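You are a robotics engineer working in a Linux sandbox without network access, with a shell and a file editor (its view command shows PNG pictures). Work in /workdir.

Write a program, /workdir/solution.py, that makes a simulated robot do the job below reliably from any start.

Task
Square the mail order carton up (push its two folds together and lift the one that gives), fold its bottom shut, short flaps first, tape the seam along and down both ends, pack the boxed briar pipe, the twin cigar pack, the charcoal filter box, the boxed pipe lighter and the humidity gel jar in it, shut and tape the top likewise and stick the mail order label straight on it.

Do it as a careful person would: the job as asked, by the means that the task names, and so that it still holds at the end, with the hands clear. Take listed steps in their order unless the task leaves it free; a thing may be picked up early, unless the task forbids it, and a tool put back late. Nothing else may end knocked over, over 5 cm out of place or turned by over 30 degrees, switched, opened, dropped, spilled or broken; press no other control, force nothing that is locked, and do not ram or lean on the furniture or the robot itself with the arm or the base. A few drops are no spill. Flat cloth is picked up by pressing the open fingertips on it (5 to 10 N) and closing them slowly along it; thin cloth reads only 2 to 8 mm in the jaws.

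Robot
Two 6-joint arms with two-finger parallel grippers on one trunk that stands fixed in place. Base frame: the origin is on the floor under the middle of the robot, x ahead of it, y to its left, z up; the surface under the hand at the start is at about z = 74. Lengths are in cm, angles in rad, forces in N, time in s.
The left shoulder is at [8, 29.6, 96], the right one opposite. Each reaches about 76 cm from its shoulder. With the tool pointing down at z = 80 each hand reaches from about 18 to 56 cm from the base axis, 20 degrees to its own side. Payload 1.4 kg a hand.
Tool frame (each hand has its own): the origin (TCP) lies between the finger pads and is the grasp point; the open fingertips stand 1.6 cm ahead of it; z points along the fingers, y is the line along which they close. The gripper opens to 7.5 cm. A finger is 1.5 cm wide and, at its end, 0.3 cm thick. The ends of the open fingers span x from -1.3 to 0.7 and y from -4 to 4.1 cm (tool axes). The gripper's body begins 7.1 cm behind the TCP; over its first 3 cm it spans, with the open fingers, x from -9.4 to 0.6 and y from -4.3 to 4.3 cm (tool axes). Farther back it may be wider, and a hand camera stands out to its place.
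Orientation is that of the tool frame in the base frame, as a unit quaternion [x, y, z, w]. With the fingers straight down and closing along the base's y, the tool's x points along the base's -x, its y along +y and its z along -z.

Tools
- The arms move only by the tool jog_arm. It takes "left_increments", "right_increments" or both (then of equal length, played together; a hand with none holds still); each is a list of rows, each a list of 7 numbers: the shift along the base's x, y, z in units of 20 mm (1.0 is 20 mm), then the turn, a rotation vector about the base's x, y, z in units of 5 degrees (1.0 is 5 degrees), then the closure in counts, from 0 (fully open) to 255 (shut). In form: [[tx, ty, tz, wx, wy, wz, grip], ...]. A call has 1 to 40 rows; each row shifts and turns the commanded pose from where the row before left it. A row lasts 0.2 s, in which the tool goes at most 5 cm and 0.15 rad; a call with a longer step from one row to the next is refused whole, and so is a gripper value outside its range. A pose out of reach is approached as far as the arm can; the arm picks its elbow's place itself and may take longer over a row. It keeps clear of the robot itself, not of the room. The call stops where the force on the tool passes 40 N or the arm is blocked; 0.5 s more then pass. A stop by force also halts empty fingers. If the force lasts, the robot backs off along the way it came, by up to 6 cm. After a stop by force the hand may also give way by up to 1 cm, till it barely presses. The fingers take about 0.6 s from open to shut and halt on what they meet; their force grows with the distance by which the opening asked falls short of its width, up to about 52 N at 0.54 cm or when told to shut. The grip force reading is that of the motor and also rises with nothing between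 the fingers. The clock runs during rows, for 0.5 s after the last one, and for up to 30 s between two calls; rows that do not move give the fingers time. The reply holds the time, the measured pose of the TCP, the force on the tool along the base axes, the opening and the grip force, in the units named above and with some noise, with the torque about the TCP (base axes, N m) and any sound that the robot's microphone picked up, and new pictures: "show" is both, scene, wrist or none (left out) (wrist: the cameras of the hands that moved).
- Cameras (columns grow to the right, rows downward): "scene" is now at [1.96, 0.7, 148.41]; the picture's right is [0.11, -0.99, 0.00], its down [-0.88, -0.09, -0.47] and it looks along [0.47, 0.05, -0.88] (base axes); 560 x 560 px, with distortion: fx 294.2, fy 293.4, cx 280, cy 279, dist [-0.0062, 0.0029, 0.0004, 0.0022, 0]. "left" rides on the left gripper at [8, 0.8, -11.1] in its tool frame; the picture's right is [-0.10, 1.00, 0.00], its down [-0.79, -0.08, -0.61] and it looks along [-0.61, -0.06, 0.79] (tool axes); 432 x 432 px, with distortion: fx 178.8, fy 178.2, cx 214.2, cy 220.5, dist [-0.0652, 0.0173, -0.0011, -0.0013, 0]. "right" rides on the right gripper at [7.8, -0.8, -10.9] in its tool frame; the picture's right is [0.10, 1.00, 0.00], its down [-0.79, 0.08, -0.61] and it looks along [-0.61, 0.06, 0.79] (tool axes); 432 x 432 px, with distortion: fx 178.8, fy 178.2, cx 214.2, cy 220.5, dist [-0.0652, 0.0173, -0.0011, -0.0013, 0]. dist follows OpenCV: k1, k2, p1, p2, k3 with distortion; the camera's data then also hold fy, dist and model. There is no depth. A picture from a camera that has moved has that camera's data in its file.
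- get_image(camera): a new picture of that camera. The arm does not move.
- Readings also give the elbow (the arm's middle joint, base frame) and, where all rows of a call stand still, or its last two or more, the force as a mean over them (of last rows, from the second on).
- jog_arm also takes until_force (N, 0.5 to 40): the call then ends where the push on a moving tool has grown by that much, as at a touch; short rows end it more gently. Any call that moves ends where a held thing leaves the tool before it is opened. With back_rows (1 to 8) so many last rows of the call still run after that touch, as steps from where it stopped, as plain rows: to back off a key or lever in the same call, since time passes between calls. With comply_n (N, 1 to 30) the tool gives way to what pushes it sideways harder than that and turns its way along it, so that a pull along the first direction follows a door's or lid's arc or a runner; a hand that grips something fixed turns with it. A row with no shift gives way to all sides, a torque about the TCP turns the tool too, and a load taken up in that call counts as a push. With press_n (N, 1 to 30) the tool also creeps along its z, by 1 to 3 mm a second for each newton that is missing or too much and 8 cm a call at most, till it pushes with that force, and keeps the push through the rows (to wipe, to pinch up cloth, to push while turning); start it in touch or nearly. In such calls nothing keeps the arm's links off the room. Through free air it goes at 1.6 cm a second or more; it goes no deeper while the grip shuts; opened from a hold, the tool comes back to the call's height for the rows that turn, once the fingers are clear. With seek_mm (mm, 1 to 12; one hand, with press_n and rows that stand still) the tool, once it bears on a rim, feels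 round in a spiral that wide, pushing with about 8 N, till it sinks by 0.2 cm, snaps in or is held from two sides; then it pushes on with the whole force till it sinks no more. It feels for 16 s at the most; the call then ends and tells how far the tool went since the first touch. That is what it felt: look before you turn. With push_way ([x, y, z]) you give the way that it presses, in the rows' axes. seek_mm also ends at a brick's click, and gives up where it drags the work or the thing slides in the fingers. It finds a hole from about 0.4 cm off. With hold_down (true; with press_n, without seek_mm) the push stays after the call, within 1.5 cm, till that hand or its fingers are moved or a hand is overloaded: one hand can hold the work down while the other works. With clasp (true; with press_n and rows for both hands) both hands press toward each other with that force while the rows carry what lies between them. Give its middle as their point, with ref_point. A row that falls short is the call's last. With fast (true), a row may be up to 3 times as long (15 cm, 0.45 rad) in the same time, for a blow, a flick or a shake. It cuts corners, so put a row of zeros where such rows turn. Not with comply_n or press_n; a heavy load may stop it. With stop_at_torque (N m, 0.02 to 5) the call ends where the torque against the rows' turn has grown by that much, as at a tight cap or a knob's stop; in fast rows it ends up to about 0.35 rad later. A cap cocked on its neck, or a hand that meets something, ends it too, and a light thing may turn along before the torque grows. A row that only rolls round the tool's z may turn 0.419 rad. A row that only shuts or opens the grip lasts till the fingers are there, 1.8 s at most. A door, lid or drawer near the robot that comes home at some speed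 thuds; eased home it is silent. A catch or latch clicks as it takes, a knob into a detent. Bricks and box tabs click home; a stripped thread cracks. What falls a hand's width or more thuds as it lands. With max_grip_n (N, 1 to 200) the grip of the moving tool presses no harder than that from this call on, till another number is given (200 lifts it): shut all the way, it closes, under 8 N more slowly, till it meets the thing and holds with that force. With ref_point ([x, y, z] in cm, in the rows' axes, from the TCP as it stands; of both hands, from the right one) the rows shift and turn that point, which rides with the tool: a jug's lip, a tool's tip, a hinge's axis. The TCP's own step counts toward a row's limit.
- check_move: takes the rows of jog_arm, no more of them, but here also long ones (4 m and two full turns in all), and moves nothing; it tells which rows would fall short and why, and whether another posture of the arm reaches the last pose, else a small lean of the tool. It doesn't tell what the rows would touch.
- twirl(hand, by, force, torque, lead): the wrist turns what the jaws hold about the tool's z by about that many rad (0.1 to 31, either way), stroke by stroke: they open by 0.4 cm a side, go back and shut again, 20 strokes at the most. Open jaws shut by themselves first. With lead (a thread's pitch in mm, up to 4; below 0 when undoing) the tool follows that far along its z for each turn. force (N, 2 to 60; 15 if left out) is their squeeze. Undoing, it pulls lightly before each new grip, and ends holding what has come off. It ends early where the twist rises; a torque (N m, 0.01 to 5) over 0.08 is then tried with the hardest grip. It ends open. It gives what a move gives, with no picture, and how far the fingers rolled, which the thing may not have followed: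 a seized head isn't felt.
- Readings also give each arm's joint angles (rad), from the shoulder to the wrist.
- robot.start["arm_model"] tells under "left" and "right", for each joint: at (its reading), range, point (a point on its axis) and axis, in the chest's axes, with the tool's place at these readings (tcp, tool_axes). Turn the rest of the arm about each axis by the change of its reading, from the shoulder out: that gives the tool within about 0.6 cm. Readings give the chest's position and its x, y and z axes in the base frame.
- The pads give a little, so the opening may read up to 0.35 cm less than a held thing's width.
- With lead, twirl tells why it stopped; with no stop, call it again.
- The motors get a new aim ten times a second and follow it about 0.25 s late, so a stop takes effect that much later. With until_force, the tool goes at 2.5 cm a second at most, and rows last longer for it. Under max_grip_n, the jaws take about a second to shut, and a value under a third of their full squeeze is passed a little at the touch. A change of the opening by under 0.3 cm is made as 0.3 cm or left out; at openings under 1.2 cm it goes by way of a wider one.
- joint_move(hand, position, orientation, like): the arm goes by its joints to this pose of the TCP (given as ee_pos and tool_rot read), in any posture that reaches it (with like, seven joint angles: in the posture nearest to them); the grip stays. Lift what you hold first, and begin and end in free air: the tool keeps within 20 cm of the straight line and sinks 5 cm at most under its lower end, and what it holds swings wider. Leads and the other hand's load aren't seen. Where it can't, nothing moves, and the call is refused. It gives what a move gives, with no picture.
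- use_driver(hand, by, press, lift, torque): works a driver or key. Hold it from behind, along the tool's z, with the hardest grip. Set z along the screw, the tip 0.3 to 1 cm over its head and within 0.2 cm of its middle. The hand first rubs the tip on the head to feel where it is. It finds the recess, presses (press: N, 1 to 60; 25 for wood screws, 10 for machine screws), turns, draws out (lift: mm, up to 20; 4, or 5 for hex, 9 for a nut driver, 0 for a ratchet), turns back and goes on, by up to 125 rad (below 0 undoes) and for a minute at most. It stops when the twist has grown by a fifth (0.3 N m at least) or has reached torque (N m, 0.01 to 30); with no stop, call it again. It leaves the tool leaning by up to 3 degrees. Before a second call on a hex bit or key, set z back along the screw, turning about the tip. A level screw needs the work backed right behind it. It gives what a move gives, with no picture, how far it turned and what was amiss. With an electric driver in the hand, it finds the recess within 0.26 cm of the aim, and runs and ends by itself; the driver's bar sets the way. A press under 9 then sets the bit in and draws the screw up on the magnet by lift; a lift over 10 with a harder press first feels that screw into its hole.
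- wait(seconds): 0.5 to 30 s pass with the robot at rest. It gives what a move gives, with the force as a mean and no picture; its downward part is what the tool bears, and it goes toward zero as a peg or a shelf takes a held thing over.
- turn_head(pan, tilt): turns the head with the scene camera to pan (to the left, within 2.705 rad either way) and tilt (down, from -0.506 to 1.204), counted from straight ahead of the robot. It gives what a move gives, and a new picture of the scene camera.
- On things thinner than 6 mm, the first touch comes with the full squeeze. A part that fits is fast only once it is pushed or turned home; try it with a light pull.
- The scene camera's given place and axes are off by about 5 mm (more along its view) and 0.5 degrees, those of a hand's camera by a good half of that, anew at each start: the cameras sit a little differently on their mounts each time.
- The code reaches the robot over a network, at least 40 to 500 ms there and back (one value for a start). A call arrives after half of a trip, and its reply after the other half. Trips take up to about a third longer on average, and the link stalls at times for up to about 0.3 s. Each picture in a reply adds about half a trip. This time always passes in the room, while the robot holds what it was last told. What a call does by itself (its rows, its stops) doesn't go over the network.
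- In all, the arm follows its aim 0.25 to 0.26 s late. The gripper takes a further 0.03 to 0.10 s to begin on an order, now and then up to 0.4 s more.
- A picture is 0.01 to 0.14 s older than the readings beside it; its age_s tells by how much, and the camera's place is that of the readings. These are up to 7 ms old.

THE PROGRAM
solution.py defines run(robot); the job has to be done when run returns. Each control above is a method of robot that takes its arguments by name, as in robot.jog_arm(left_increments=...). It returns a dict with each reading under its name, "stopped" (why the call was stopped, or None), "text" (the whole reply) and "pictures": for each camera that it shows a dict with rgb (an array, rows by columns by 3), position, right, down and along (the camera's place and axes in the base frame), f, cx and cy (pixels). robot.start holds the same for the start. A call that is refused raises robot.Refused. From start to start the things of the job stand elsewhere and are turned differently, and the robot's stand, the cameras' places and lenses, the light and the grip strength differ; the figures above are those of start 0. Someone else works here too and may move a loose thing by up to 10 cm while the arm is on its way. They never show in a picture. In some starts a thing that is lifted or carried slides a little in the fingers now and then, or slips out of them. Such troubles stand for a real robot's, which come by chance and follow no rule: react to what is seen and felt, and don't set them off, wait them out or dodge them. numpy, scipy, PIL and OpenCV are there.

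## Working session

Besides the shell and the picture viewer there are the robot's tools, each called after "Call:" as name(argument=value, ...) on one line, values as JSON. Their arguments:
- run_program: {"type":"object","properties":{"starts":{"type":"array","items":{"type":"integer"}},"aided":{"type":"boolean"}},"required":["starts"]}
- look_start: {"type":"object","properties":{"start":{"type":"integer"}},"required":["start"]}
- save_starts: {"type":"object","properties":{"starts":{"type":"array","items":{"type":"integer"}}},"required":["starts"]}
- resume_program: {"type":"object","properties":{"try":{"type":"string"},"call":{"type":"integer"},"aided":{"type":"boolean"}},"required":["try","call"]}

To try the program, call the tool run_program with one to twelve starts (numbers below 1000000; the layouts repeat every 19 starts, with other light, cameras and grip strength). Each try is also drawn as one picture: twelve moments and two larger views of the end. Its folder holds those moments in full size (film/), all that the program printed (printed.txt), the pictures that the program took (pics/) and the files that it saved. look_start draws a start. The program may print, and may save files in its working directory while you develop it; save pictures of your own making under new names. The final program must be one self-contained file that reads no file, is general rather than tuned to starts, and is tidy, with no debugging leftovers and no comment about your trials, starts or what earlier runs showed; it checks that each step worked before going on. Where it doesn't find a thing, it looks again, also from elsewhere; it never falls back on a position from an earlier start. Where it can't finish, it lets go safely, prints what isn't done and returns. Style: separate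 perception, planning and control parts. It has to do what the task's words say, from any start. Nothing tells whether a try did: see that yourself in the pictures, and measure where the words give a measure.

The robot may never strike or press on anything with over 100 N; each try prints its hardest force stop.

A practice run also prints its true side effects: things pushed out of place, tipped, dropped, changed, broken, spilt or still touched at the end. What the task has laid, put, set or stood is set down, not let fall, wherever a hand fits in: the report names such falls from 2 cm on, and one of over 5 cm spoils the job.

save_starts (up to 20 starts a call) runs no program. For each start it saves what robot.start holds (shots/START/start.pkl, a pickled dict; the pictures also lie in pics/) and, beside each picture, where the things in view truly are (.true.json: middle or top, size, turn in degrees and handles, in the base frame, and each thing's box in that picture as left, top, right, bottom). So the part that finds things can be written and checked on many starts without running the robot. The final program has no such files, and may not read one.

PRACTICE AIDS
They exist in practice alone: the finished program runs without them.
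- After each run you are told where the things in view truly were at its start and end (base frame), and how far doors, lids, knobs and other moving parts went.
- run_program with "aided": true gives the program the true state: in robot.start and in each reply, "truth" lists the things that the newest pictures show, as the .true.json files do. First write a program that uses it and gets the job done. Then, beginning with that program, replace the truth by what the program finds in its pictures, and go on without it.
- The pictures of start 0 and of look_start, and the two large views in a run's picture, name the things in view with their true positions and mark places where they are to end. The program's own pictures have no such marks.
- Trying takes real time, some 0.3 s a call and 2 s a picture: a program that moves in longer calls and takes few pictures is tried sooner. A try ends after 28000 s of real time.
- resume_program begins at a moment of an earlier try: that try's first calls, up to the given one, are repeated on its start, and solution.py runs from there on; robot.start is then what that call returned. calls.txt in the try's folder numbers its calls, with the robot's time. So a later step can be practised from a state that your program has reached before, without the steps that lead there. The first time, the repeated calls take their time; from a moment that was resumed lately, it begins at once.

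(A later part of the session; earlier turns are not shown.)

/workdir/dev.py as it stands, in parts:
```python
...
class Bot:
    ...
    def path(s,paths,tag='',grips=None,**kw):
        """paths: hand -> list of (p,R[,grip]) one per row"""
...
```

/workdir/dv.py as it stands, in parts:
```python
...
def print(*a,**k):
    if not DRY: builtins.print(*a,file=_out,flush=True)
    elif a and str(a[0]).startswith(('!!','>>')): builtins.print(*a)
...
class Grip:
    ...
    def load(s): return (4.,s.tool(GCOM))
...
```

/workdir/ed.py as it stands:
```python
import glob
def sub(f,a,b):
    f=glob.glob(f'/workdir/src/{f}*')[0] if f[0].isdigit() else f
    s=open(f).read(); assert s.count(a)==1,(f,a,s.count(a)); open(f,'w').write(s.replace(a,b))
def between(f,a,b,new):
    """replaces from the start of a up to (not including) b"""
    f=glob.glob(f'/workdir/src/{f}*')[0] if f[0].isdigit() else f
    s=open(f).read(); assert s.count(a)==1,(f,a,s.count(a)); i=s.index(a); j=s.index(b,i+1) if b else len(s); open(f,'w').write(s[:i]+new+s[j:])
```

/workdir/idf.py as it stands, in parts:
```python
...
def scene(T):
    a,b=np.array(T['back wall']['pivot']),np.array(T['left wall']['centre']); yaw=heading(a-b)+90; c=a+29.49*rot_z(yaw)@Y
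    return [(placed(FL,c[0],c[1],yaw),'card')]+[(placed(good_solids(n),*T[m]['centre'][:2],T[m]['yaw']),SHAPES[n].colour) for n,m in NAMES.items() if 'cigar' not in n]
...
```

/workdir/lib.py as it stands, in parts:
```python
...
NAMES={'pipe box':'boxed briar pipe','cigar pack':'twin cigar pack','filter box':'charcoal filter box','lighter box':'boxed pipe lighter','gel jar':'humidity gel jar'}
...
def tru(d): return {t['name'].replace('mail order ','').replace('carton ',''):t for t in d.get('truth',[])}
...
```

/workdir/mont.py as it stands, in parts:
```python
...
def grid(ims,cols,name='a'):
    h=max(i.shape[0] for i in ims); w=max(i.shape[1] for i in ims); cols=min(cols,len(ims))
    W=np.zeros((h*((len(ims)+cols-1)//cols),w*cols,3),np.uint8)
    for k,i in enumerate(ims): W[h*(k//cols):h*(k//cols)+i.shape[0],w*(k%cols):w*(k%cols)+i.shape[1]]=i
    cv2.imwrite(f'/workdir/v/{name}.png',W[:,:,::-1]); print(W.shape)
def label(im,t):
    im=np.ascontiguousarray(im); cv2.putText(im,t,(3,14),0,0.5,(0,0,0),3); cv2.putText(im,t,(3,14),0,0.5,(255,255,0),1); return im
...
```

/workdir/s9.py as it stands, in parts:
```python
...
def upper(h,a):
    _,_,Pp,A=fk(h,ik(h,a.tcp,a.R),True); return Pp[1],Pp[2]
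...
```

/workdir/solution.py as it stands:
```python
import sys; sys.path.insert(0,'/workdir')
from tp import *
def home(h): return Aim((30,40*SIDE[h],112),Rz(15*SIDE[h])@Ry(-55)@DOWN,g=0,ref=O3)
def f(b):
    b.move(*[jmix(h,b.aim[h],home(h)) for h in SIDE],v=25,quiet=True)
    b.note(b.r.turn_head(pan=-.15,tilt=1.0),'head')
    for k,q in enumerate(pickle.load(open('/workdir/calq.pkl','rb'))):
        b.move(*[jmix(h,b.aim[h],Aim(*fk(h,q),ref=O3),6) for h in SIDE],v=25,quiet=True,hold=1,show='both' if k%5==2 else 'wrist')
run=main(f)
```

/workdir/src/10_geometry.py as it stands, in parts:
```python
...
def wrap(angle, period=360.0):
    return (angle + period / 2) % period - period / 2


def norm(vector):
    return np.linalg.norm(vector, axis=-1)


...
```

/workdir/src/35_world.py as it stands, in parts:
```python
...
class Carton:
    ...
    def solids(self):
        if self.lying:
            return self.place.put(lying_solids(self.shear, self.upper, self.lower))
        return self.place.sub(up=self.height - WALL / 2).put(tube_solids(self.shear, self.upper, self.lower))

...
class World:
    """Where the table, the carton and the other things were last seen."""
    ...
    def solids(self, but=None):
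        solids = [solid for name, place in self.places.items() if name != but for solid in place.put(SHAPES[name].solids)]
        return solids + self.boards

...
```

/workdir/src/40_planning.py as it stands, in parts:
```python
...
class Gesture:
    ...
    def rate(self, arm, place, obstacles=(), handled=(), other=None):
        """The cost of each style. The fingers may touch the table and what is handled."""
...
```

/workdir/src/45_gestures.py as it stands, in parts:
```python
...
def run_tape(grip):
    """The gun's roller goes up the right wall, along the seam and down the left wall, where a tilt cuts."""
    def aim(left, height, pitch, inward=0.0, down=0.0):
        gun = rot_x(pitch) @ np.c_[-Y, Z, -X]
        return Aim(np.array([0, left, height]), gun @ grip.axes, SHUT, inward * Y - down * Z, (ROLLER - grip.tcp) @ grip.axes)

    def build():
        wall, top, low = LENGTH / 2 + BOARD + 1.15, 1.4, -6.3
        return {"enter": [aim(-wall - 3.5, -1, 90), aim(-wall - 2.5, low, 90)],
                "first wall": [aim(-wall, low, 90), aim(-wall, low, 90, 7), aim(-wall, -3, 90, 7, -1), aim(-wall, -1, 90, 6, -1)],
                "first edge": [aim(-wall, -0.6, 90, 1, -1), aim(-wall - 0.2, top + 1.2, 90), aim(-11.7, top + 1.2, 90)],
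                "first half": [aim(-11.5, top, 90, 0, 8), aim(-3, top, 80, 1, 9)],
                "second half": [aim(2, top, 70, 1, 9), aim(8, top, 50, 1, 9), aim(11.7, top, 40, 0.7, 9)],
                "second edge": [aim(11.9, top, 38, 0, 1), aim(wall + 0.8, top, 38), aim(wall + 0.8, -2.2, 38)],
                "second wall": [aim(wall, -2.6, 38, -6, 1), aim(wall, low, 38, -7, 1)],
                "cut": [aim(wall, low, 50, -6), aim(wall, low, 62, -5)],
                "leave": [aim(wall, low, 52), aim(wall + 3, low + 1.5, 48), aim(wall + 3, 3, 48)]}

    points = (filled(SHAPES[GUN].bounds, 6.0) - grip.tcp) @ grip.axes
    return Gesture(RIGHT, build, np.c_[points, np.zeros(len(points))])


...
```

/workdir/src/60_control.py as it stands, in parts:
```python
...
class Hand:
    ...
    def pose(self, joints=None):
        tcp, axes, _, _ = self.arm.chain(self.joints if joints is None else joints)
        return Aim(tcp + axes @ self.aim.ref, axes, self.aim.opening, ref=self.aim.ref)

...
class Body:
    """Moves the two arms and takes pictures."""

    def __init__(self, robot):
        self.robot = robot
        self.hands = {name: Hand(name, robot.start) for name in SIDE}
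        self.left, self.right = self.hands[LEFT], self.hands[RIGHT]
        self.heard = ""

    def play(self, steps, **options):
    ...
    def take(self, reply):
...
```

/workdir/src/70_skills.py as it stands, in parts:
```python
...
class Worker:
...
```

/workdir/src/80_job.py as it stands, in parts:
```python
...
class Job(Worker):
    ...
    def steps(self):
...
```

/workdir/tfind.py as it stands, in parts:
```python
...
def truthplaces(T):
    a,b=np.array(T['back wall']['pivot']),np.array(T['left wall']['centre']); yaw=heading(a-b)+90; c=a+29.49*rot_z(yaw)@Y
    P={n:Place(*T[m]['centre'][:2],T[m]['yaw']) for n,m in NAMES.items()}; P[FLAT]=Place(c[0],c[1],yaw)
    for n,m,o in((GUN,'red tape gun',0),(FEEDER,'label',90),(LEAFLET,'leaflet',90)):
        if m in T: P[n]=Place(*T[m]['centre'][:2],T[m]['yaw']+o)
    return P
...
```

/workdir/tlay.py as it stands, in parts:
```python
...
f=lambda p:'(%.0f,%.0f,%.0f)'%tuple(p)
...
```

```bash
cd /workdir && cat > devrun.py <<'EOF'
"""dev wrapper: logs calls, checkpoints stages"""
import lib,traceback,time,os
from lib import *
SH={'left wall':'W','right wall':'W','left bottom flap':'lb','right bottom flap':'rb','front bottom flap':'nb','back bottom flap':'fb','left top flap':'lt','right top flap':'rt','back top flap':'nt','front top flap':'ft'}
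TN={**NAMES,GUN:'red tape gun',FEEDER:'label'}
v=lambda a:'('+','.join('%.1f'%x for x in a)+')'
def where():
    S=traceback.extract_stack(); a=[f for f in S if '80_job' in f.filename][-1:]+[f for f in S if '70_sk' in f.filename][-1:]
    return '/'.join(f'{f.name[:10]}{f.lineno}' for f in a)
class Proxy:
    def __init__(s,robot,show): s.r=robot; s.start=robot.start; s.Refused=robot.Refused; s.n=0; s.out=open('out.txt','w',buffering=1); s.T=tru(robot.start); s.ang={}; s.show=show; s.log=[]; s.stage=0
    def say(s,*a): print(s.n,*a,file=s.out)
    def __getattr__(s,name):
        def call(**k):
            w=where()
            if name=='jog_arm' and s.stage in s.show and not any(x in w for x in('/go','get_r')): k['show']='scene'
            rep=getattr(s.r,name)(**k); s.n+=1; T=tru(rep); s.T=T; s.log.append((s.n,w,{a:b for a,b in rep.items() if a not in('pictures','text')}))
            rep.pop('truth',0); return rep
        return call
    def angles(s):
        o=''
        for n,k in SH.items():
            if n in s.T and abs(s.T[n]['now']-s.ang.get(k,0))>2.5: s.ang[k]=s.T[n]['now']; o+=f' {k}{s.ang[k]:.0f}'
        return o
def carton_err(c,T):
    M=np.array([b.mean(0) for b in c.solids[::3]]); E=[M[norm(M-t['centre']).argmin()]-t['centre'] for n,t in T.items() if n.endswith('wall') or n=='carton']
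    return v(np.mean(E,0))+'%.1f'%norm(np.array(E)).max() if E else '?'
def make(last=99,show=(),resume=None,hook=None):
    def run(robot):
        P=Proxy(robot,show); states=[]; take=Body.take
        def take2(b,rep):
            was={h:(H.aim,H.wanted.copy(),H.readings,H.width) for h,H in b.hands.items()}
            try: take(b,rep)
            finally:
                o=''
                for h,H in b.hands.items():
                    a,_,q,wd=was[h]
                    if np.abs(q-H.readings).max()>.01 or abs(wd-H.width)>.1: o+=f' {h[0].upper()}{v(H.pose().point-a.point)}'+(f'w{H.width:.2f}' if abs(wd-H.width)>.1 else '')
                w=where(); ang=P.angles(); hd=(rep.get('heard') or '').replace('rip, ','r')
                if '/go' not in w and 'get_r' not in w or ang or hd or rep['stopped']: P.say(w+o+ang,hd,rep['stopped'] or '')
        Body.take=take2
        def state(): return pickle.dumps({**{k:x for k,x in job.__dict__.items() if k not in('body','layout')},'hands':job.body.hands})
        fc=World.follow_carton
        def fc2(w,views,*a,**k):
            states.append((P.n,'carton',len(views),a,state())); e=carton_err(w.carton,P.T); r=fc(w,views,*a,**k); c=w.carton
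            P.say('  SEE',int(r),v(c.place),'s%.0f'%c.shear,np.int32(c.upper),'err',e,'>',carton_err(c,P.T)); return r
        World.follow_carton=fc2
        def err(w,n):
            if TN.get(n) not in P.T or n not in w.places: return 0,''
            t=P.T[TN[n]]; p=w.places[n]; e=[p.x-t['centre'][0],p.y-t['centre'][1],0 if n==JAR else wrap(p.yaw-t['yaw'],90)]; return max(abs(e[0]),abs(e[1]),abs(e[2])/7),n[:3]+v(e)
        cf=World.confirm
        def cf2(w,views,n):
            states.append((P.n,'confirm',len(views),(n,),state())); r=cf(w,views,n); P.say('  CONFIRM',n,int(r),v(w.places[n]),err(w,n)[1]); return r
        World.confirm=cf2
        sv=World.survey
        def sv2(w,sc,names):
            states.append((P.n,'survey',1,(list(names),),state())); r=sv(w,sc,names); bad=[e for m,e in(err(w,n) for n in names) if m>.5]
            if r or bad and w.errors['scene'].any(): P.say('  SURVEY missing',r,*bad)
            return r
        World.survey=sv2
        ch=Worker.choose
        def ch2(j,g,p,*a):
            c=j.rate(g,p,*a); P.say('  plan',where().split('/')[0],g.hand[0],'%.1f'%c.min(),*g.styles[c.argmin()].values()); return ch(j,g,p,*a)
        Worker.choose=ch2
        lib.print=lambda *a:P.say('PRINT',*a)
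        first=0
        if resume:
            first=resume[1]; n,d,hands=pickle.load(open(glob.glob(f'/workdir/runs/{resume[0]}/ck{first}_*.pkl')[0],'rb')); P.n=n
            job=Job.__new__(Job); job.__dict__.update(d); b=job.body=Body.__new__(Body); b.robot,b.hands,b.left,b.right,b.heard=P,hands,hands[LEFT],hands[RIGHT],''
        else: job=Job(P)
        try:
            if hook: hook(job,P)
            for k,(name,step) in list(enumerate(job.steps()))[first:last+2]:
                pickle.dump((P.n,{a:b for a,b in job.__dict__.items() if a!='body'},job.body.hands),open(f'ck{k}_{P.n}.pkl','wb'))
                if k>last: break
                P.stage=k; P.say('=====',k,name); job.attempt(step) if hasattr(job,'attempt') else step()
                if k==1: L=job.layout; P.say('layout',*(v(p) for p in(L.folding[BOTTOM],L.taping[BOTTOM],L.lying,L.folding[TOP],L.taping[TOP])))
            P.say('END ok')
        except Trouble as e: P.say('END TROUBLE',e); P.get_image(camera='scene'); P.say(P.angles())
        except Exception: P.say('END ERROR',traceback.format_exc()[-900:])
        pickle.dump((P.log,states),open('log.pkl','wb'))
    return run
EOF
cat > mk.sh <<'EOF'
#!/bin/bash
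printf "import sys; sys.path.insert(0,'/workdir')\nimport devrun\nrun=devrun.make($1)\n" > /workdir/solution.py
EOF
cat > o.sh <<'EOF'
#!/bin/bash
# o.sh START [pattern] [run]: log of the last run
r=${3:-$(ls /workdir/runs | sort -V | tail -1 | cut -d_ -f1)}
for d in $(ls -d /workdir/runs/${r}_start$1 | sort -V); do echo "## $(basename $d)"; grep -E "${2:-.}" $d/out.txt | cut -c1-170; done
EOF
chmod +x mk.sh o.sh; ./mk.sh "last=3,show=(2,3)"; python3 -c "import solution"
```

```text
(no output)
```

Call:
run_program(starts=[9,0,14,7], aided=true)

```text
start 9: the program ran to its end; ended at 85 s after 36 calls; force stops 0; side effects: none; picture: runs/057_start9/film.png
truly, at the start (base frame, cm): mail order carton middle [37.0, 3.4, 74.2], turned -98.0 degrees; boxed briar pipe middle [58.5, 10.2, 75.9], turned -84.0 degrees; mail order carton inside top [32.6, 4.0, 82.8], turned -98.0 degrees; twin cigar pack middle [38.0, 39.1, 75.3], turned -84.0 degrees; charcoal filter box middle [46.7, 32.5, 75.7], turned 101.0 degrees; boxed pipe lighter middle [58.4, 27.5, 75.4], turned 21.0 degrees; humidity gel jar middle [27.9, 29.9, 75.9], turned -30.0 degrees; mail order label middle [48.9, -35.1, 81.5], turned -98.0 degrees; red tape gun middle [32.0, -47.0, 76.9], turned 2.0 degrees; label feeder middle [51.5, -35.4, 77.7], turned -98.0 degrees; mail order carton right wall middle [34.2, -17.4, 74.5], turned to 2.0 degrees (shut 90.0, open 0.0); mail order carton right bottom flap middle [25.2, -16.2, 74.5], turned to -0.0 degrees (shut 90.0, open 0.0); mail order carton back wall middle [34.7, -13.4, 75.2], turned to 178.0 degrees (shut 90.0, open 0.0); mail order carton back bottom flap middle [25.4, -12.1, 75.2], turned to 0.0 degrees (shut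 90.0, open 0.0); mail order carton back top flap middle [44.0, -14.7, 75.2], turned to 0.0 degrees (shut 90.0, open 0.0)
truly, at the end (base frame, cm): mail order carton middle [37.9, 5.6, 74.2], turned -97.0 degrees; boxed briar pipe middle [58.5, 10.2, 75.9], turned -84.0 degrees; mail order carton inside top [33.4, 6.1, 82.8], turned -97.0 degrees; twin cigar pack middle [38.0, 39.1, 75.3], turned -84.0 degrees; charcoal filter box middle [46.7, 32.5, 75.7], turned 101.0 degrees; boxed pipe lighter middle [58.4, 27.5, 75.4], turned 21.0 degrees; humidity gel jar middle [27.9, 29.9, 75.9], turned -30.0 degrees; mail order label middle [48.9, -35.1, 81.5], turned -98.0 degrees; red tape gun middle [32.0, -47.0, 76.9], turned 2.0 degrees; mail order carton left bottom flap middle [29.5, 10.8, 75.9], turned to -0.0 degrees (shut 90.0, open 0.0); mail order carton left wall middle [38.4, 9.7, 75.9], turned to 8.8 degrees (shut 90.0, open 0.0)
truly, parts that move: mail order carton right wall turns from 90 (shut) to 0 (open) degrees: 2 at the start, 2 to 51.9 on the way, 8.8 at the end; mail order carton right bottom flap turns from 90 (shut) to 0 (open) degrees: -0 at the start, -0.4 to -0 on the way, -0.4 at the end; mail order carton back wall turns from 90 (shut) to 0 (open) degrees: 178 at the start, 128.1 to 178 on the way, 171.2 at the end; mail order carton back bottom flap turns from 90 (shut) to 0 (open) degrees: 0 at the start, 0 to 0.1 on the way, 0.1 at the end; mail order carton back top flap turns from 90 (shut) to 0 (open) degrees: 0 at the start, 0 to 0.1 on the way, 0.1 at the end; mail order carton left wall turns from 90 (shut) to 0 (open) degrees: 2 at the start, 2 to 51.9 on the way, 8.8 at the end; mail order carton left top flap turns from 90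 (shut) to 0 (open) degrees: 0 at the start, 0 to 0 on the way, 0 at the end; mail order carton left bottom flap turns from 90 (shut) to 0 (open) degrees: 0 at the start, 0 to 0 on the way, -0 at the end

start 0: the program ran to its end; ended at 218 s after 92 calls; force stops 0; side effects: wc carton back bottom is still touched; picture: runs/057_start0/film.png
truly, at the start (base frame, cm): mail order carton middle [42.8, -0.1, 74.2], turned -88.0 degrees; boxed briar pipe middle [44.4, 19.7, 75.9], turned -165.0 degrees; mail order carton inside top [38.4, -0.3, 82.8], turned -88.0 degrees; twin cigar pack middle [31.8, 36.4, 75.3], turned -160.0 degrees; charcoal filter box middle [23.6, 16.2, 75.7], turned -39.0 degrees; boxed pipe lighter middle [40.1, 27.8, 75.4], turned -156.0 degrees; humidity gel jar middle [32.1, 24.3, 75.9], turned -75.0 degrees; mail order label middle [65.2, -36.1, 81.5], turned -83.0 degrees; mail order carton back bottom flap middle [33.9, -17.4, 75.2], turned to 0.0 degrees (shut 90.0, open 0.0); mail order carton front bottom flap middle [33.4, -0.4, 74.2], turned to 0.0 degrees (shut 90.0, open 0.0); mail order carton left bottom flap middle [33.7, 3.6, 74.9], turned to 0.0 degrees (shut 90.0, open 0.0); mail order carton left wall middle [42.7, 3.9, 74.9], turned to 2.0 degrees (shut 90.0, open 0.0); mail order carton back wall middle [43.3, -17.1, 75.2], turned to 178.0 degrees (shut 90.0, open 0.0); mail order carton left top flap middle [51.7, 4.1, 74.9], turned to 0.0 degrees (shut 90.0, open 0.0); mail order carton back top flap middle [52.7, -16.9, 75.2], turned to 0.0 degrees (shut 90.0, open 0.0); mail order carton front top flap middle [52.2, 0.1, 74.2], turned to 0.0 degrees (shut 90.0, open 0.0)
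truly, at the end (base frame, cm): mail order carton middle [36.7, 5.3, 87.9], turned -80.0 degrees; boxed briar pipe middle [38.7, 44.4, 75.9], turned 90.0 degrees; mail order carton inside top [44.4, 6.3, 93.9], turned -80.0 degrees; twin cigar pack middle [26.8, 38.8, 75.3], turned 90.0 degrees; charcoal filter box middle [47.7, 44.4, 75.7], turned -91.0 degrees; boxed pipe lighter middle [40.1, 27.8, 75.4], turned -156.0 degrees; humidity gel jar middle [32.1, 24.3, 75.9], turned -75.0 degrees; mail order label middle [65.2, -36.1, 81.5], turned -83.0 degrees; mail order carton back bottom flap middle [42.7, -10.8, 97.2], turned to -2.3 degrees (shut 90.0, open 0.0); mail order carton right bottom flap middle [40.9, -15.5, 96.1], turned to -0.0 degrees (shut 90.0, open 0.0); mail order carton back wall middle [44.2, -10.1, 88.0], turned to 165.3 degrees (shut 90.0, open 0.0); mail order carton right wall middle [42.5, -14.8, 87.3], turned to 14.7 degrees (shut 90.0, open 0.0); mail order carton front bottom flap middle [35.1, 4.6, 97.2], turned to 0.9 degrees (shut 90.0, open 0.0); mail order carton right top flap middle [44.1, -14.0, 78.5], turned to 1.0 degrees (shut 90.0, open 0.0); mail order carton back top flap middle [45.9, -9.3, 78.8], turned to -0.5 degrees (shut 90.0, open 0.0); mail order carton left bottom flap middle [36.9, 9.2, 97.5], turned to -0.0 degrees (shut 90.0, open 0.0)
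truly, parts that move: mail order carton back bottom flap turns from 90 (shut) to 0 (open) degrees: 0 at the start, -2.4 to 0.1 on the way, -2.3 at the end; mail order carton front bottom flap turns from 90 (shut) to 0 (open) degrees: 0 at the start, 0 to 1 on the way, 0.9 at the end; mail order carton left bottom flap turns from 90 (shut) to 0 (open) degrees: 0 at the start, 0 to 0 on the way, -0 at the end; mail order carton left wall turns from 90 (shut) to 0 (open) degrees: 2 at the start, 2 to 106.7 on the way, 41.7 at the end; mail order carton back wall turns from 90 (shut) to 0 (open) degrees: 178 at the start, 73.4 to 178 on the way, 165.3 at the end; mail order carton left top flap turns from 90 (shut) to 0 (open) degrees: 0 at the start, -1.2 to 0 on the way, -1.2 at the end; mail order carton back top flap turns from 90 (shut) to 0 (open) degrees: 0 at the start, -0.5 to 0.1 on the way, -0.5 at the end; mail order carton front top flap turns from 90 (shut) to 0 (open) degrees: 0 at the start, 0 to 0.8 on the way, 0.8 at the end

start 14: the program ran to its end; ended at 153 s after 59 calls; force stops 0; side effects: none; picture: runs/057_start14/film.png
truly, at the start (base frame, cm): mail order carton middle [47.5, 2.0, 74.2], turned -93.0 degrees; boxed briar pipe middle [68.4, 19.7, 75.9], turned -28.0 degrees; mail order carton inside top [43.1, 2.2, 82.8], turned -93.0 degrees; twin cigar pack middle [59.0, 34.3, 75.3], turned 73.0 degrees; charcoal filter box middle [49.0, 43.2, 75.7], turned -147.0 degrees; boxed pipe lighter middle [45.7, 21.8, 75.4], turned -101.0 degrees; humidity gel jar middle [34.9, 23.8, 75.9], turned 72.0 degrees; mail order label middle [62.4, -35.5, 81.5], turned -93.0 degrees; mail order carton front bottom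 flap middle [38.2, 2.5, 74.2], turned to 0.0 degrees (shut 90.0, open 0.0); mail order carton back bottom flap middle [37.2, -14.5, 75.2], turned to 0.0 degrees (shut 90.0, open 0.0); mail order carton left bottom flap middle [38.8, 6.5, 74.9], turned to 0.0 degrees (shut 90.0, open 0.0); mail order carton back wall middle [46.6, -15.0, 75.2], turned to 178.0 degrees (shut 90.0, open 0.0); mail order carton left wall middle [47.8, 6.0, 74.9], turned to 2.0 degrees (shut 90.0, open 0.0); mail order carton front top flap middle [56.9, 1.4, 74.2], turned to 0.0 degrees (shut 90.0, open 0.0); mail order carton back top flap middle [55.9, -15.5, 75.2], turned to 0.0 degrees (shut 90.0, open 0.0); mail order carton left top flap middle [56.7, 5.4, 74.9], turned to 0.0 degrees (shut 90.0, open 0.0)
truly, at the end (base frame, cm): mail order carton middle [48.4, 5.3, 74.2], turned -94.0 degrees; boxed briar pipe middle [68.7, 20.4, 75.9], turned -35.0 degrees; mail order carton inside top [44.0, 5.6, 82.8], turned -94.0 degrees; twin cigar pack middle [59.0, 34.3, 75.3], turned 73.0 degrees; charcoal filter box middle [49.0, 43.2, 75.7], turned -147.0 degrees; boxed pipe lighter middle [39.1, 53.7, 75.4], turned -180.0 degrees; humidity gel jar middle [34.9, 23.8, 75.9], turned 72.0 degrees; mail order label middle [62.4, -35.5, 81.5], turned -93.0 degrees; red tape gun middle [46.6, -48.7, 76.9], turned 7.0 degrees
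truly, parts that move: mail order carton front bottom flap turns from 90 (shut) to 0 (open) degrees: 0 at the start, 0 to 0 on the way, 0 at the end; mail order carton back bottom flap turns from 90 (shut) to 0 (open) degrees: 0 at the start, 0 to 0.4 on the way, 0.4 at the end; mail order carton left bottom flap turns from 90 (shut) to 0 (open) degrees: 0 at the start, 0 to 0.3 on the way, 0.3 at the end; mail order carton back wall turns from 90 (shut) to 0 (open) degrees: 178 at the start, 178 to 178 on the way, 178 at the end; mail order carton left wall turns from 90 (shut) to 0 (open) degrees: 2 at the start, 2 to 2.1 on the way, 2 at the end; mail order carton front top flap turns from 90 (shut) to 0 (open) degrees: 0 at the start, 0 to 0 on the way, 0 at the end; mail order carton back top flap turns from 90 (shut) to 0 (open) degrees: 0 at the start, 0 to 0.4 on the way, 0.4 at the end; mail order carton left top flap turns from 90 (shut) to 0 (open) degrees: 0 at the start, 0 to 0.3 on the way, 0.3 at the end

start 7: the program ran to its end; ended at 154 s after 68 calls; force stops 0; side effects: none; picture: runs/057_start7/film.png
truly, at the start (base frame, cm): mail order carton middle [43.3, -2.9, 74.2], turned -72.0 degrees; boxed briar pipe middle [60.4, 32.0, 75.9], turned 88.0 degrees; mail order carton inside top [39.0, -4.2, 82.8], turned -72.0 degrees; twin cigar pack middle [49.2, 29.6, 75.3], turned -72.0 degrees; charcoal filter box middle [37.8, 15.9, 75.7], turned -33.0 degrees; boxed pipe lighter middle [60.4, 17.6, 75.4], turned 57.0 degrees; humidity gel jar middle [37.4, 25.6, 75.9], turned 74.0 degrees; mail order label middle [68.3, -33.8, 81.5], turned -103.0 degrees; mail order carton front bottom flap middle [34.4, -5.7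, 74.2], turned to 0.0 degrees (shut 90.0, open 0.0); mail order carton left bottom flap middle [33.5, -1.8, 74.9], turned to 0.0 degrees (shut 90.0, open 0.0); mail order carton back bottom flap middle [39.5, -21.9, 75.2], turned to 0.0 degrees (shut 90.0, open 0.0); mail order carton left wall middle [42.1, 1.0, 74.9], turned to 2.0 degrees (shut 90.0, open 0.0); mail order carton back wall middle [48.4, -19.1, 75.2], turned to 178.0 degrees (shut 90.0, open 0.0); mail order carton front top flap middle [52.3, 0.0, 74.2], turned to 0.0 degrees (shut 90.0, open 0.0); mail order carton left top flap middle [50.7, 3.7, 74.9], turned to 0.0 degrees (shut 90.0, open 0.0); mail order carton back top flap middle [57.4, -16.2, 75.2], turned to 0.0 degrees (shut 90.0, open 0.0)
truly, at the end (base frame, cm): mail order carton middle [44.9, 0.1, 74.2], turned -77.0 degrees; boxed briar pipe middle [45.0, 47.9, 75.9], turned -61.0 degrees; mail order carton inside top [40.6, -0.9, 82.8], turned -77.0 degrees; twin cigar pack middle [49.2, 29.6, 75.3], turned -72.0 degrees; charcoal filter box middle [32.7, 41.5, 75.7], turned -90.0 degrees; boxed pipe lighter middle [60.4, 17.6, 75.4], turned 57.0 degrees; humidity gel jar middle [37.4, 25.6, 75.9], turned 74.0 degrees; mail order label middle [68.3, -33.8, 81.5], turned -103.0 degrees
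truly, parts that move: mail order carton front bottom flap turns from 90 (shut) to 0 (open) degrees: 0 at the start, 0 to 1 on the way, 0.7 at the end; mail order carton left bottom flap turns from 90 (shut) to 0 (open) degrees: 0 at the start, 0 to 0 on the way, 0 at the end; mail order carton back bottom flap turns from 90 (shut) to 0 (open) degrees: 0 at the start, 0 to 0.2 on the way, 0.2 at the end; mail order carton left wall turns from 90 (shut) to 0 (open) degrees: 2 at the start, 2 to 59.3 on the way, 10.6 at the end; mail order carton back wall turns from 90 (shut) to 0 (open) degrees: 178 at the start, 120.7 to 178 on the way, 169.4 at the end; mail order carton front top flap turns from 90 (shut) to 0 (open) degrees: 0 at the start, 0 to 0 on the way, 0 at the end; mail order carton left top flap turns from 90 (shut) to 0 (open) degrees: 0 at the start, 0 to 0 on the way, 0 at the end; mail order carton back top flap turns from 90 (shut) to 0 (open) degrees: 0 at the start, 0 to 0.2 on the way, 0.2 at the end
```

```bash
cd /workdir; ./o.sh '*' | grep -vE 'pick1|put1'
```

```text
## 057_start0
0 ===== 0 look round
19 ===== 1 make room
19   plan make_room39 l 0.1 10 0 0 0
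22   CONFIRM filter box 1 (23.5,16.0,-38.9) fil(-0.1,-0.2,0.1)
35   plan make_room39 l 0.0 0 0 0 0
38   CONFIRM cigar pack 1 (31.7,36.5,20.1) cig(-0.1,0.1,0.1)
51   plan make_room39 l 0.0 0 0 0 0
54   CONFIRM pipe box 1 (44.4,19.6,14.9) pip(0.0,-0.1,-0.1)
68 layout (32.0,-12.0,10.0) (36.0,-12.0,45.0) (44.0,4.0,0.0) (38.0,-14.0,10.0) (42.0,-14.0,35.0)
68 ===== 2 square the carton up
68   plan square_up57 l 0.0 0 0 45
68   plan square_up57 r 0.0 0 0 35
73   CONFIRM flat carton 1 (42.8,-0.2,1.3) 
74 square_up58 L(0.0,0.1,-0.1) R(0.1,0.7,-0.1)  
75 square_up59 R(-0.3,1.0,0.0)  
76 square_up62  
77 square_up62  
78 square_up62  
79 square_up65 L(0.2,2.2,-0.1) R(0.5,0.6,-0.4) W107  
80 square_up67 L(0.1,0.0,-0.2) R(0.1,0.0,-0.0) W41  
83   SEE 1 (43.4,0.1,1.8) s41 [-3 -1  0  0] err (-0.5,-0.1,0.2)0.6 > (0.1,-0.0,-0.1)0.1
83 ===== 3 fold the bottom shut
83   plan stand_up77 r 0.3 52 -25 89
86   SEE 1 (43.4,0.1,1.3) s41 [-3  1  0 -3] err (0.1,-0.1,-0.1)0.2 > (0.0,0.1,-0.0)0.2
87 stand_up78 R(-0.0,0.1,-0.1)  
88 stand_up79 R(-0.3,-0.1,-0.4)w3.02  
89 stand_up80 R(-0.2,0.1,0.5)w0.25 W36  
90 stand_up84 R(1.4,-0.6,2.4) W15  
91   SEE 0 (33.8,-5.1,10.0) s41 [-3  1  0 -3] err (-3.5,2.0,-0.1)5.4 > (-3.5,2.0,-0.1)5.4
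91 END TROUBLE the carton does not stand
92 
## 057_start7
0 ===== 0 look round
19   SURVEY missing [] gel(0.6,0.2,0.0)
19 ===== 1 make room
19   plan make_room39 l 0.0 0 0 0 0
22   CONFIRM filter box 1 (37.9,15.7,-33.5) fil(0.1,-0.2,-0.5)
35   plan make_room39 l 0.3 0 0 10 180
38   CONFIRM pipe box 1 (60.5,32.0,88.0) pip(0.1,0.0,0.0)
52 layout (38.0,-14.0,10.0) (42.0,-8.0,50.0) (42.0,8.0,0.0) (38.0,-14.0,10.0) (48.0,-8.0,55.0)
52 ===== 2 square the carton up
52   plan square_up57 l 0.0 0 0 45
52   plan square_up57 r 0.1 30 0 35
57   CONFIRM flat carton 1 (43.5,-2.9,17.7) 
58 square_up58 L(0.1,-0.2,-0.1) R(-0.5,0.3,-0.2)  
59 square_up59 R(-0.5,0.7,0.0)  
60 square_up62  
61 square_up62  
62 square_up62 L(1.7,-3.5,2.3) R(-5.4,8.4,2.4) W59  
63 square_up65 L(0.5,-0.5,-0.3) R(-1.0,0.8,-0.4) W36  
64 square_up67 L(-0.1,0.0,-0.3) R(0.0,-0.1,-0.0) W11  
67   SEE 1 (44.9,0.2,12.6) s12 [ 1  2 -1  2] err (-1.4,-3.0,-0.0)3.3 > (0.0,0.1,-0.0)0.1
67 END TROUBLE the carton has not opened
68 
## 057_start9
0 ===== 0 look round
19 ===== 1 make room
19 layout (32.0,-12.0,10.0) (36.0,-14.0,40.0) (44.0,6.0,0.0) (38.0,-14.0,10.0) (44.0,-8.0,40.0)
19 ===== 2 square the carton up
19   plan square_up57 l 0.0 0 0 45
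19   plan square_up57 r 0.0 15 0 35
24   CONFIRM flat carton 1 (36.9,3.4,-7.9) 
25 square_up58 L(-0.3,-0.3,-0.3) R(-0.6,0.4,-0.1)  
26 square_up59 R(-0.4,0.6,0.1)  
27 square_up62  
28 square_up62 R(-0.4,0.7,0.3)  
29 square_up62 R(-0.5,0.9,0.6)  
30 square_up62 L(-2.3,-5.4,2.5) R(-2.0,6.1,3.8) W52  
31 square_up65 L(-0.8,-1.0,-0.3) R(-0.1,0.6,0.1) W34  
32 square_up67 L(-0.0,0.0,-0.2) R(0.0,-0.0,-0.1) W9  
35   SEE 1 (37.9,5.6,-7.4) s10 [ 0  2 -2  1] err (-0.8,-0.9,2.3)4.6 > (-0.0,0.0,0.0)0.0
35 END TROUBLE the carton has not opened
36 
## 057_start14
0 ===== 0 look round
3   SURVEY missing ['cigar pack'] lab(-0.3,0.8,-0.2)
5 find46 R(-0.4,0.1,0.0)  
8 find46 R(0.0,0.0,-0.0)  
10 find46  
26 ===== 1 make room
26   plan make_room39 l 0.0 0 0 0 0
29   CONFIRM lighter box 1 (45.7,21.7,79.0) lig(-0.0,-0.1,-0.0)
43 layout (40.0,-20.0,0.0) (46.0,-4.0,45.0) (46.0,2.0,0.0) (40.0,-22.0,0.0) (48.0,-10.0,55.0)
43 ===== 2 square the carton up
43   plan square_up57 l 0.0 0 0 45
43   plan square_up57 r 0.0 15 0 35
48   CONFIRM flat carton 1 (47.4,2.0,-3.1) 
49 square_up58 L(0.1,0.1,-0.1) R(-0.3,0.6,-0.2)  
50 square_up59 R(-0.2,0.8,0.1)  
51 square_up62  
52 square_up62 R(-0.2,1.0,0.4)  
53 square_up62  
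54 square_up65 L(0.1,2.6,-0.3) R(13.1,-8.7,9.6)  
55 square_up67 L(-0.0,0.2,-0.6) R(0.2,-0.0,0.1)  
58   SEE 1 (48.2,5.4,-4.6) s3 [ 2 -5  4  2] err (-1.0,-3.3,-0.0)3.4 > (-0.2,0.1,-0.0)0.2
58 END TROUBLE the carton has not opened
59 
```

```bash
cd /workdir && cat > m.py <<'EOF'
#!/usr/bin/env python3
"""m.py crop scale cols  RUN_START:call[l|r],call.. ...   (crop 'x0,y0,x1,y1' or -)"""
import sys,glob,cv2,numpy as np
from mont import grid,label
crop=sys.argv[1]; sc=float(sys.argv[2]); ims=[]
last=sorted(glob.glob('/workdir/runs/*'))[-1].split('/')[-1][:3]
for a in sys.argv[4:]:
    r,cs=a.split(':'); run,st=r.split('_') if '_' in r else (last,r); d=f'/workdir/runs/{int(run):03d}_start{st}'
    for c in cs.split(','):
        cam={'l':'left','r':'right'}.get(c[-1],'scene'); c=c.rstrip('lr')
        for n in (range(int(c.split('-')[0]),int(c.split('-')[1])+1) if '-' in c else [int(c)]):
            im=cv2.imread(f'{d}/pics/{n:03d}_{cam}.png') if glob.glob(f'{d}/pics/{n:03d}_{cam}.png') else None
            if im is None: continue
            if crop!='-':
                x0,y0,x1,y1=map(int,crop.split(',')); im=im[y0:y1,x0:x1] if cam=='scene' else cv2.resize(im,(y1-y0,)*2,interpolation=cv2.INTER_AREA) if sc<1.5 else cv2.resize(im,(int((y1-y0)*sc),)*2,interpolation=cv2.INTER_AREA)
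            if cam=='scene' or crop=='-' or sc<1.5: im=cv2.resize(im,None,fx=sc,fy=sc,interpolation=cv2.INTER_CUBIC if sc>1 else cv2.INTER_AREA)
            ims.append(label(im[:,:,::-1],f'{st}:{n}{cam[0]}'))
grid(ims,int(sys.argv[3]))
EOF
python3 m.py 170,170,450,380 1.3 4 9:29,30,31 14:53,54 0:78,79,89,90 7:61,62,63
```

```text
(273, 728, 3)
```

View /workdir/v/a.png

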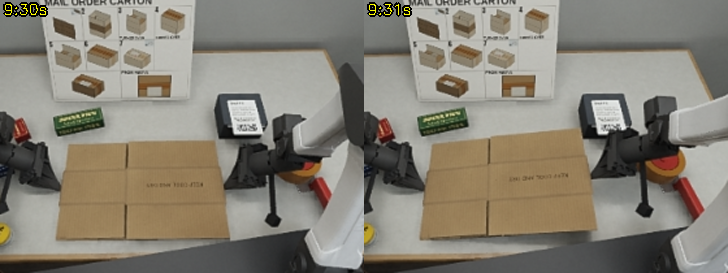

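```bash
cd /workdir && ls runs/057_start9/pics | grep png | tr '\n' ' '; cat runs/057_start9/calls.txt | awk '{printf "%s:%s ",$1,substr($4,1,3)}'; cat runs/057_start9/pics/030_scene.json | head -c 600
```

```text
000_left.png 000_right.png 000_scene.png 002_scene.png 003_scene.png 004_scene.png 006_left.png 007_right.png 010_left.png 011_right.png 014_left.png 015_right.png 018_left.png 019_right.png 022_scene.png 023_scene.png 027_scene.png 028_left.png 029_right.png 030_scene.png 031_scene.png 032_scene.png 033_scene.png 034_scene.png 035_scene.png 036_scene.png 037_scene.png 041_scene.png 042_scene.png 1:jog 2:tur 3:get 4:get 5:jog 6:get 7:get 8:jog 9:get 10:get 11:jog 12:get 13:get 14:jog 15:get 16:get 17:jog 18:get 19:get 20:jog 21:jog 22:get 23:get 24:get 25:jog 26:jog 27:jog 28:jog 29:jog 30:jog 31:jog 32:jog 33:jog 34:jog 35:get 36:get {"position": [2.48, -1.08, 148.97], "right": [-0.1509, -0.9886, 0.0], "down": [-0.8319, 0.127, -0.5402], "along": [0.5341, -0.0815, -0.8415], "f": 241.2, "cx": 280.0, "cy": 279.0, "fy": 240.6, "dist": [-0.0062, 0.0029, 0.0004, 0.0022, 0], "model": "radial", "age_s": 0.02}
```

```bash
cd /workdir && python3 - <<'EOF'
from ed import *
sub('devrun.py',"{a:b for a,b in rep.items() if a not in('pictures','text')}))","{**{a:b for a,b in rep.items() if a not in('pictures','text')},'cams':list(rep.get('pictures') or ())}))")
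sub('m.py',"crop=sys.argv[1];","from rd import *\ncrop=sys.argv[1];")
sub('m.py',"""            im=cv2.imread(f'{d}/pics/{n:03d}_{cam}.png') if glob.glob(f'{d}/pics/{n:03d}_{cam}.png') else None
            if im is None: continue""","""            if (n,cam) not in picmap(d): continue
            im=cv2.imread(picmap(d)[n,cam])""")
EOF
cat > rd.py <<'EOF'
import glob,pickle,functools,json,cv2
@functools.lru_cache(None)
def runlog(d): return pickle.load(open(d+'/log.pkl','rb'))
@functools.lru_cache(None)
def picmap(d):
    M={}
    for cam in('scene','left','right'):
        F=sorted(glob.glob(f'{d}/pics/*_{cam}.png'),key=lambda p:int(p.split('/')[-1].split('_')[0]))
        C=[n for n,w,r in runlog(d)[0] if cam in r['cams']]
        M.update({(n,cam):f for n,f in zip(C[::-1],F[::-1])})
    return M
def rdir(r):
    run,st=r.split('_') if '_' in r else (sorted(glob.glob('/workdir/runs/*'))[-1].split('/')[-1][:3],r); return f'/workdir/runs/{int(run):03d}_start{st}'
def picture(d,n,cam):
    f=picmap(d)[n,cam]; return {**json.load(open(f[:-3]+'json')),'rgb':cv2.imread(f)[:,:,::-1]}
EOF
python3 - <<'EOF'
import glob,cv2
from mont import *
ims=[]
for st,ks in((9,(-6,-5,-4)),(14,(-5,-4)),(7,(-6,-5)),(0,(-11,-10,-5,-4,-3))):
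    F=sorted(glob.glob(f'runs/057_start{st}/pics/*scene.png'))
    ims+=[label(cv2.resize(cv2.imread(F[k])[170:400,150:450,::-1],None,fx=1.25,fy=1.25),f'{st}:{k}') for k in ks]
grid(ims,4)
EOF
```

```text
(864, 1500, 3)
```

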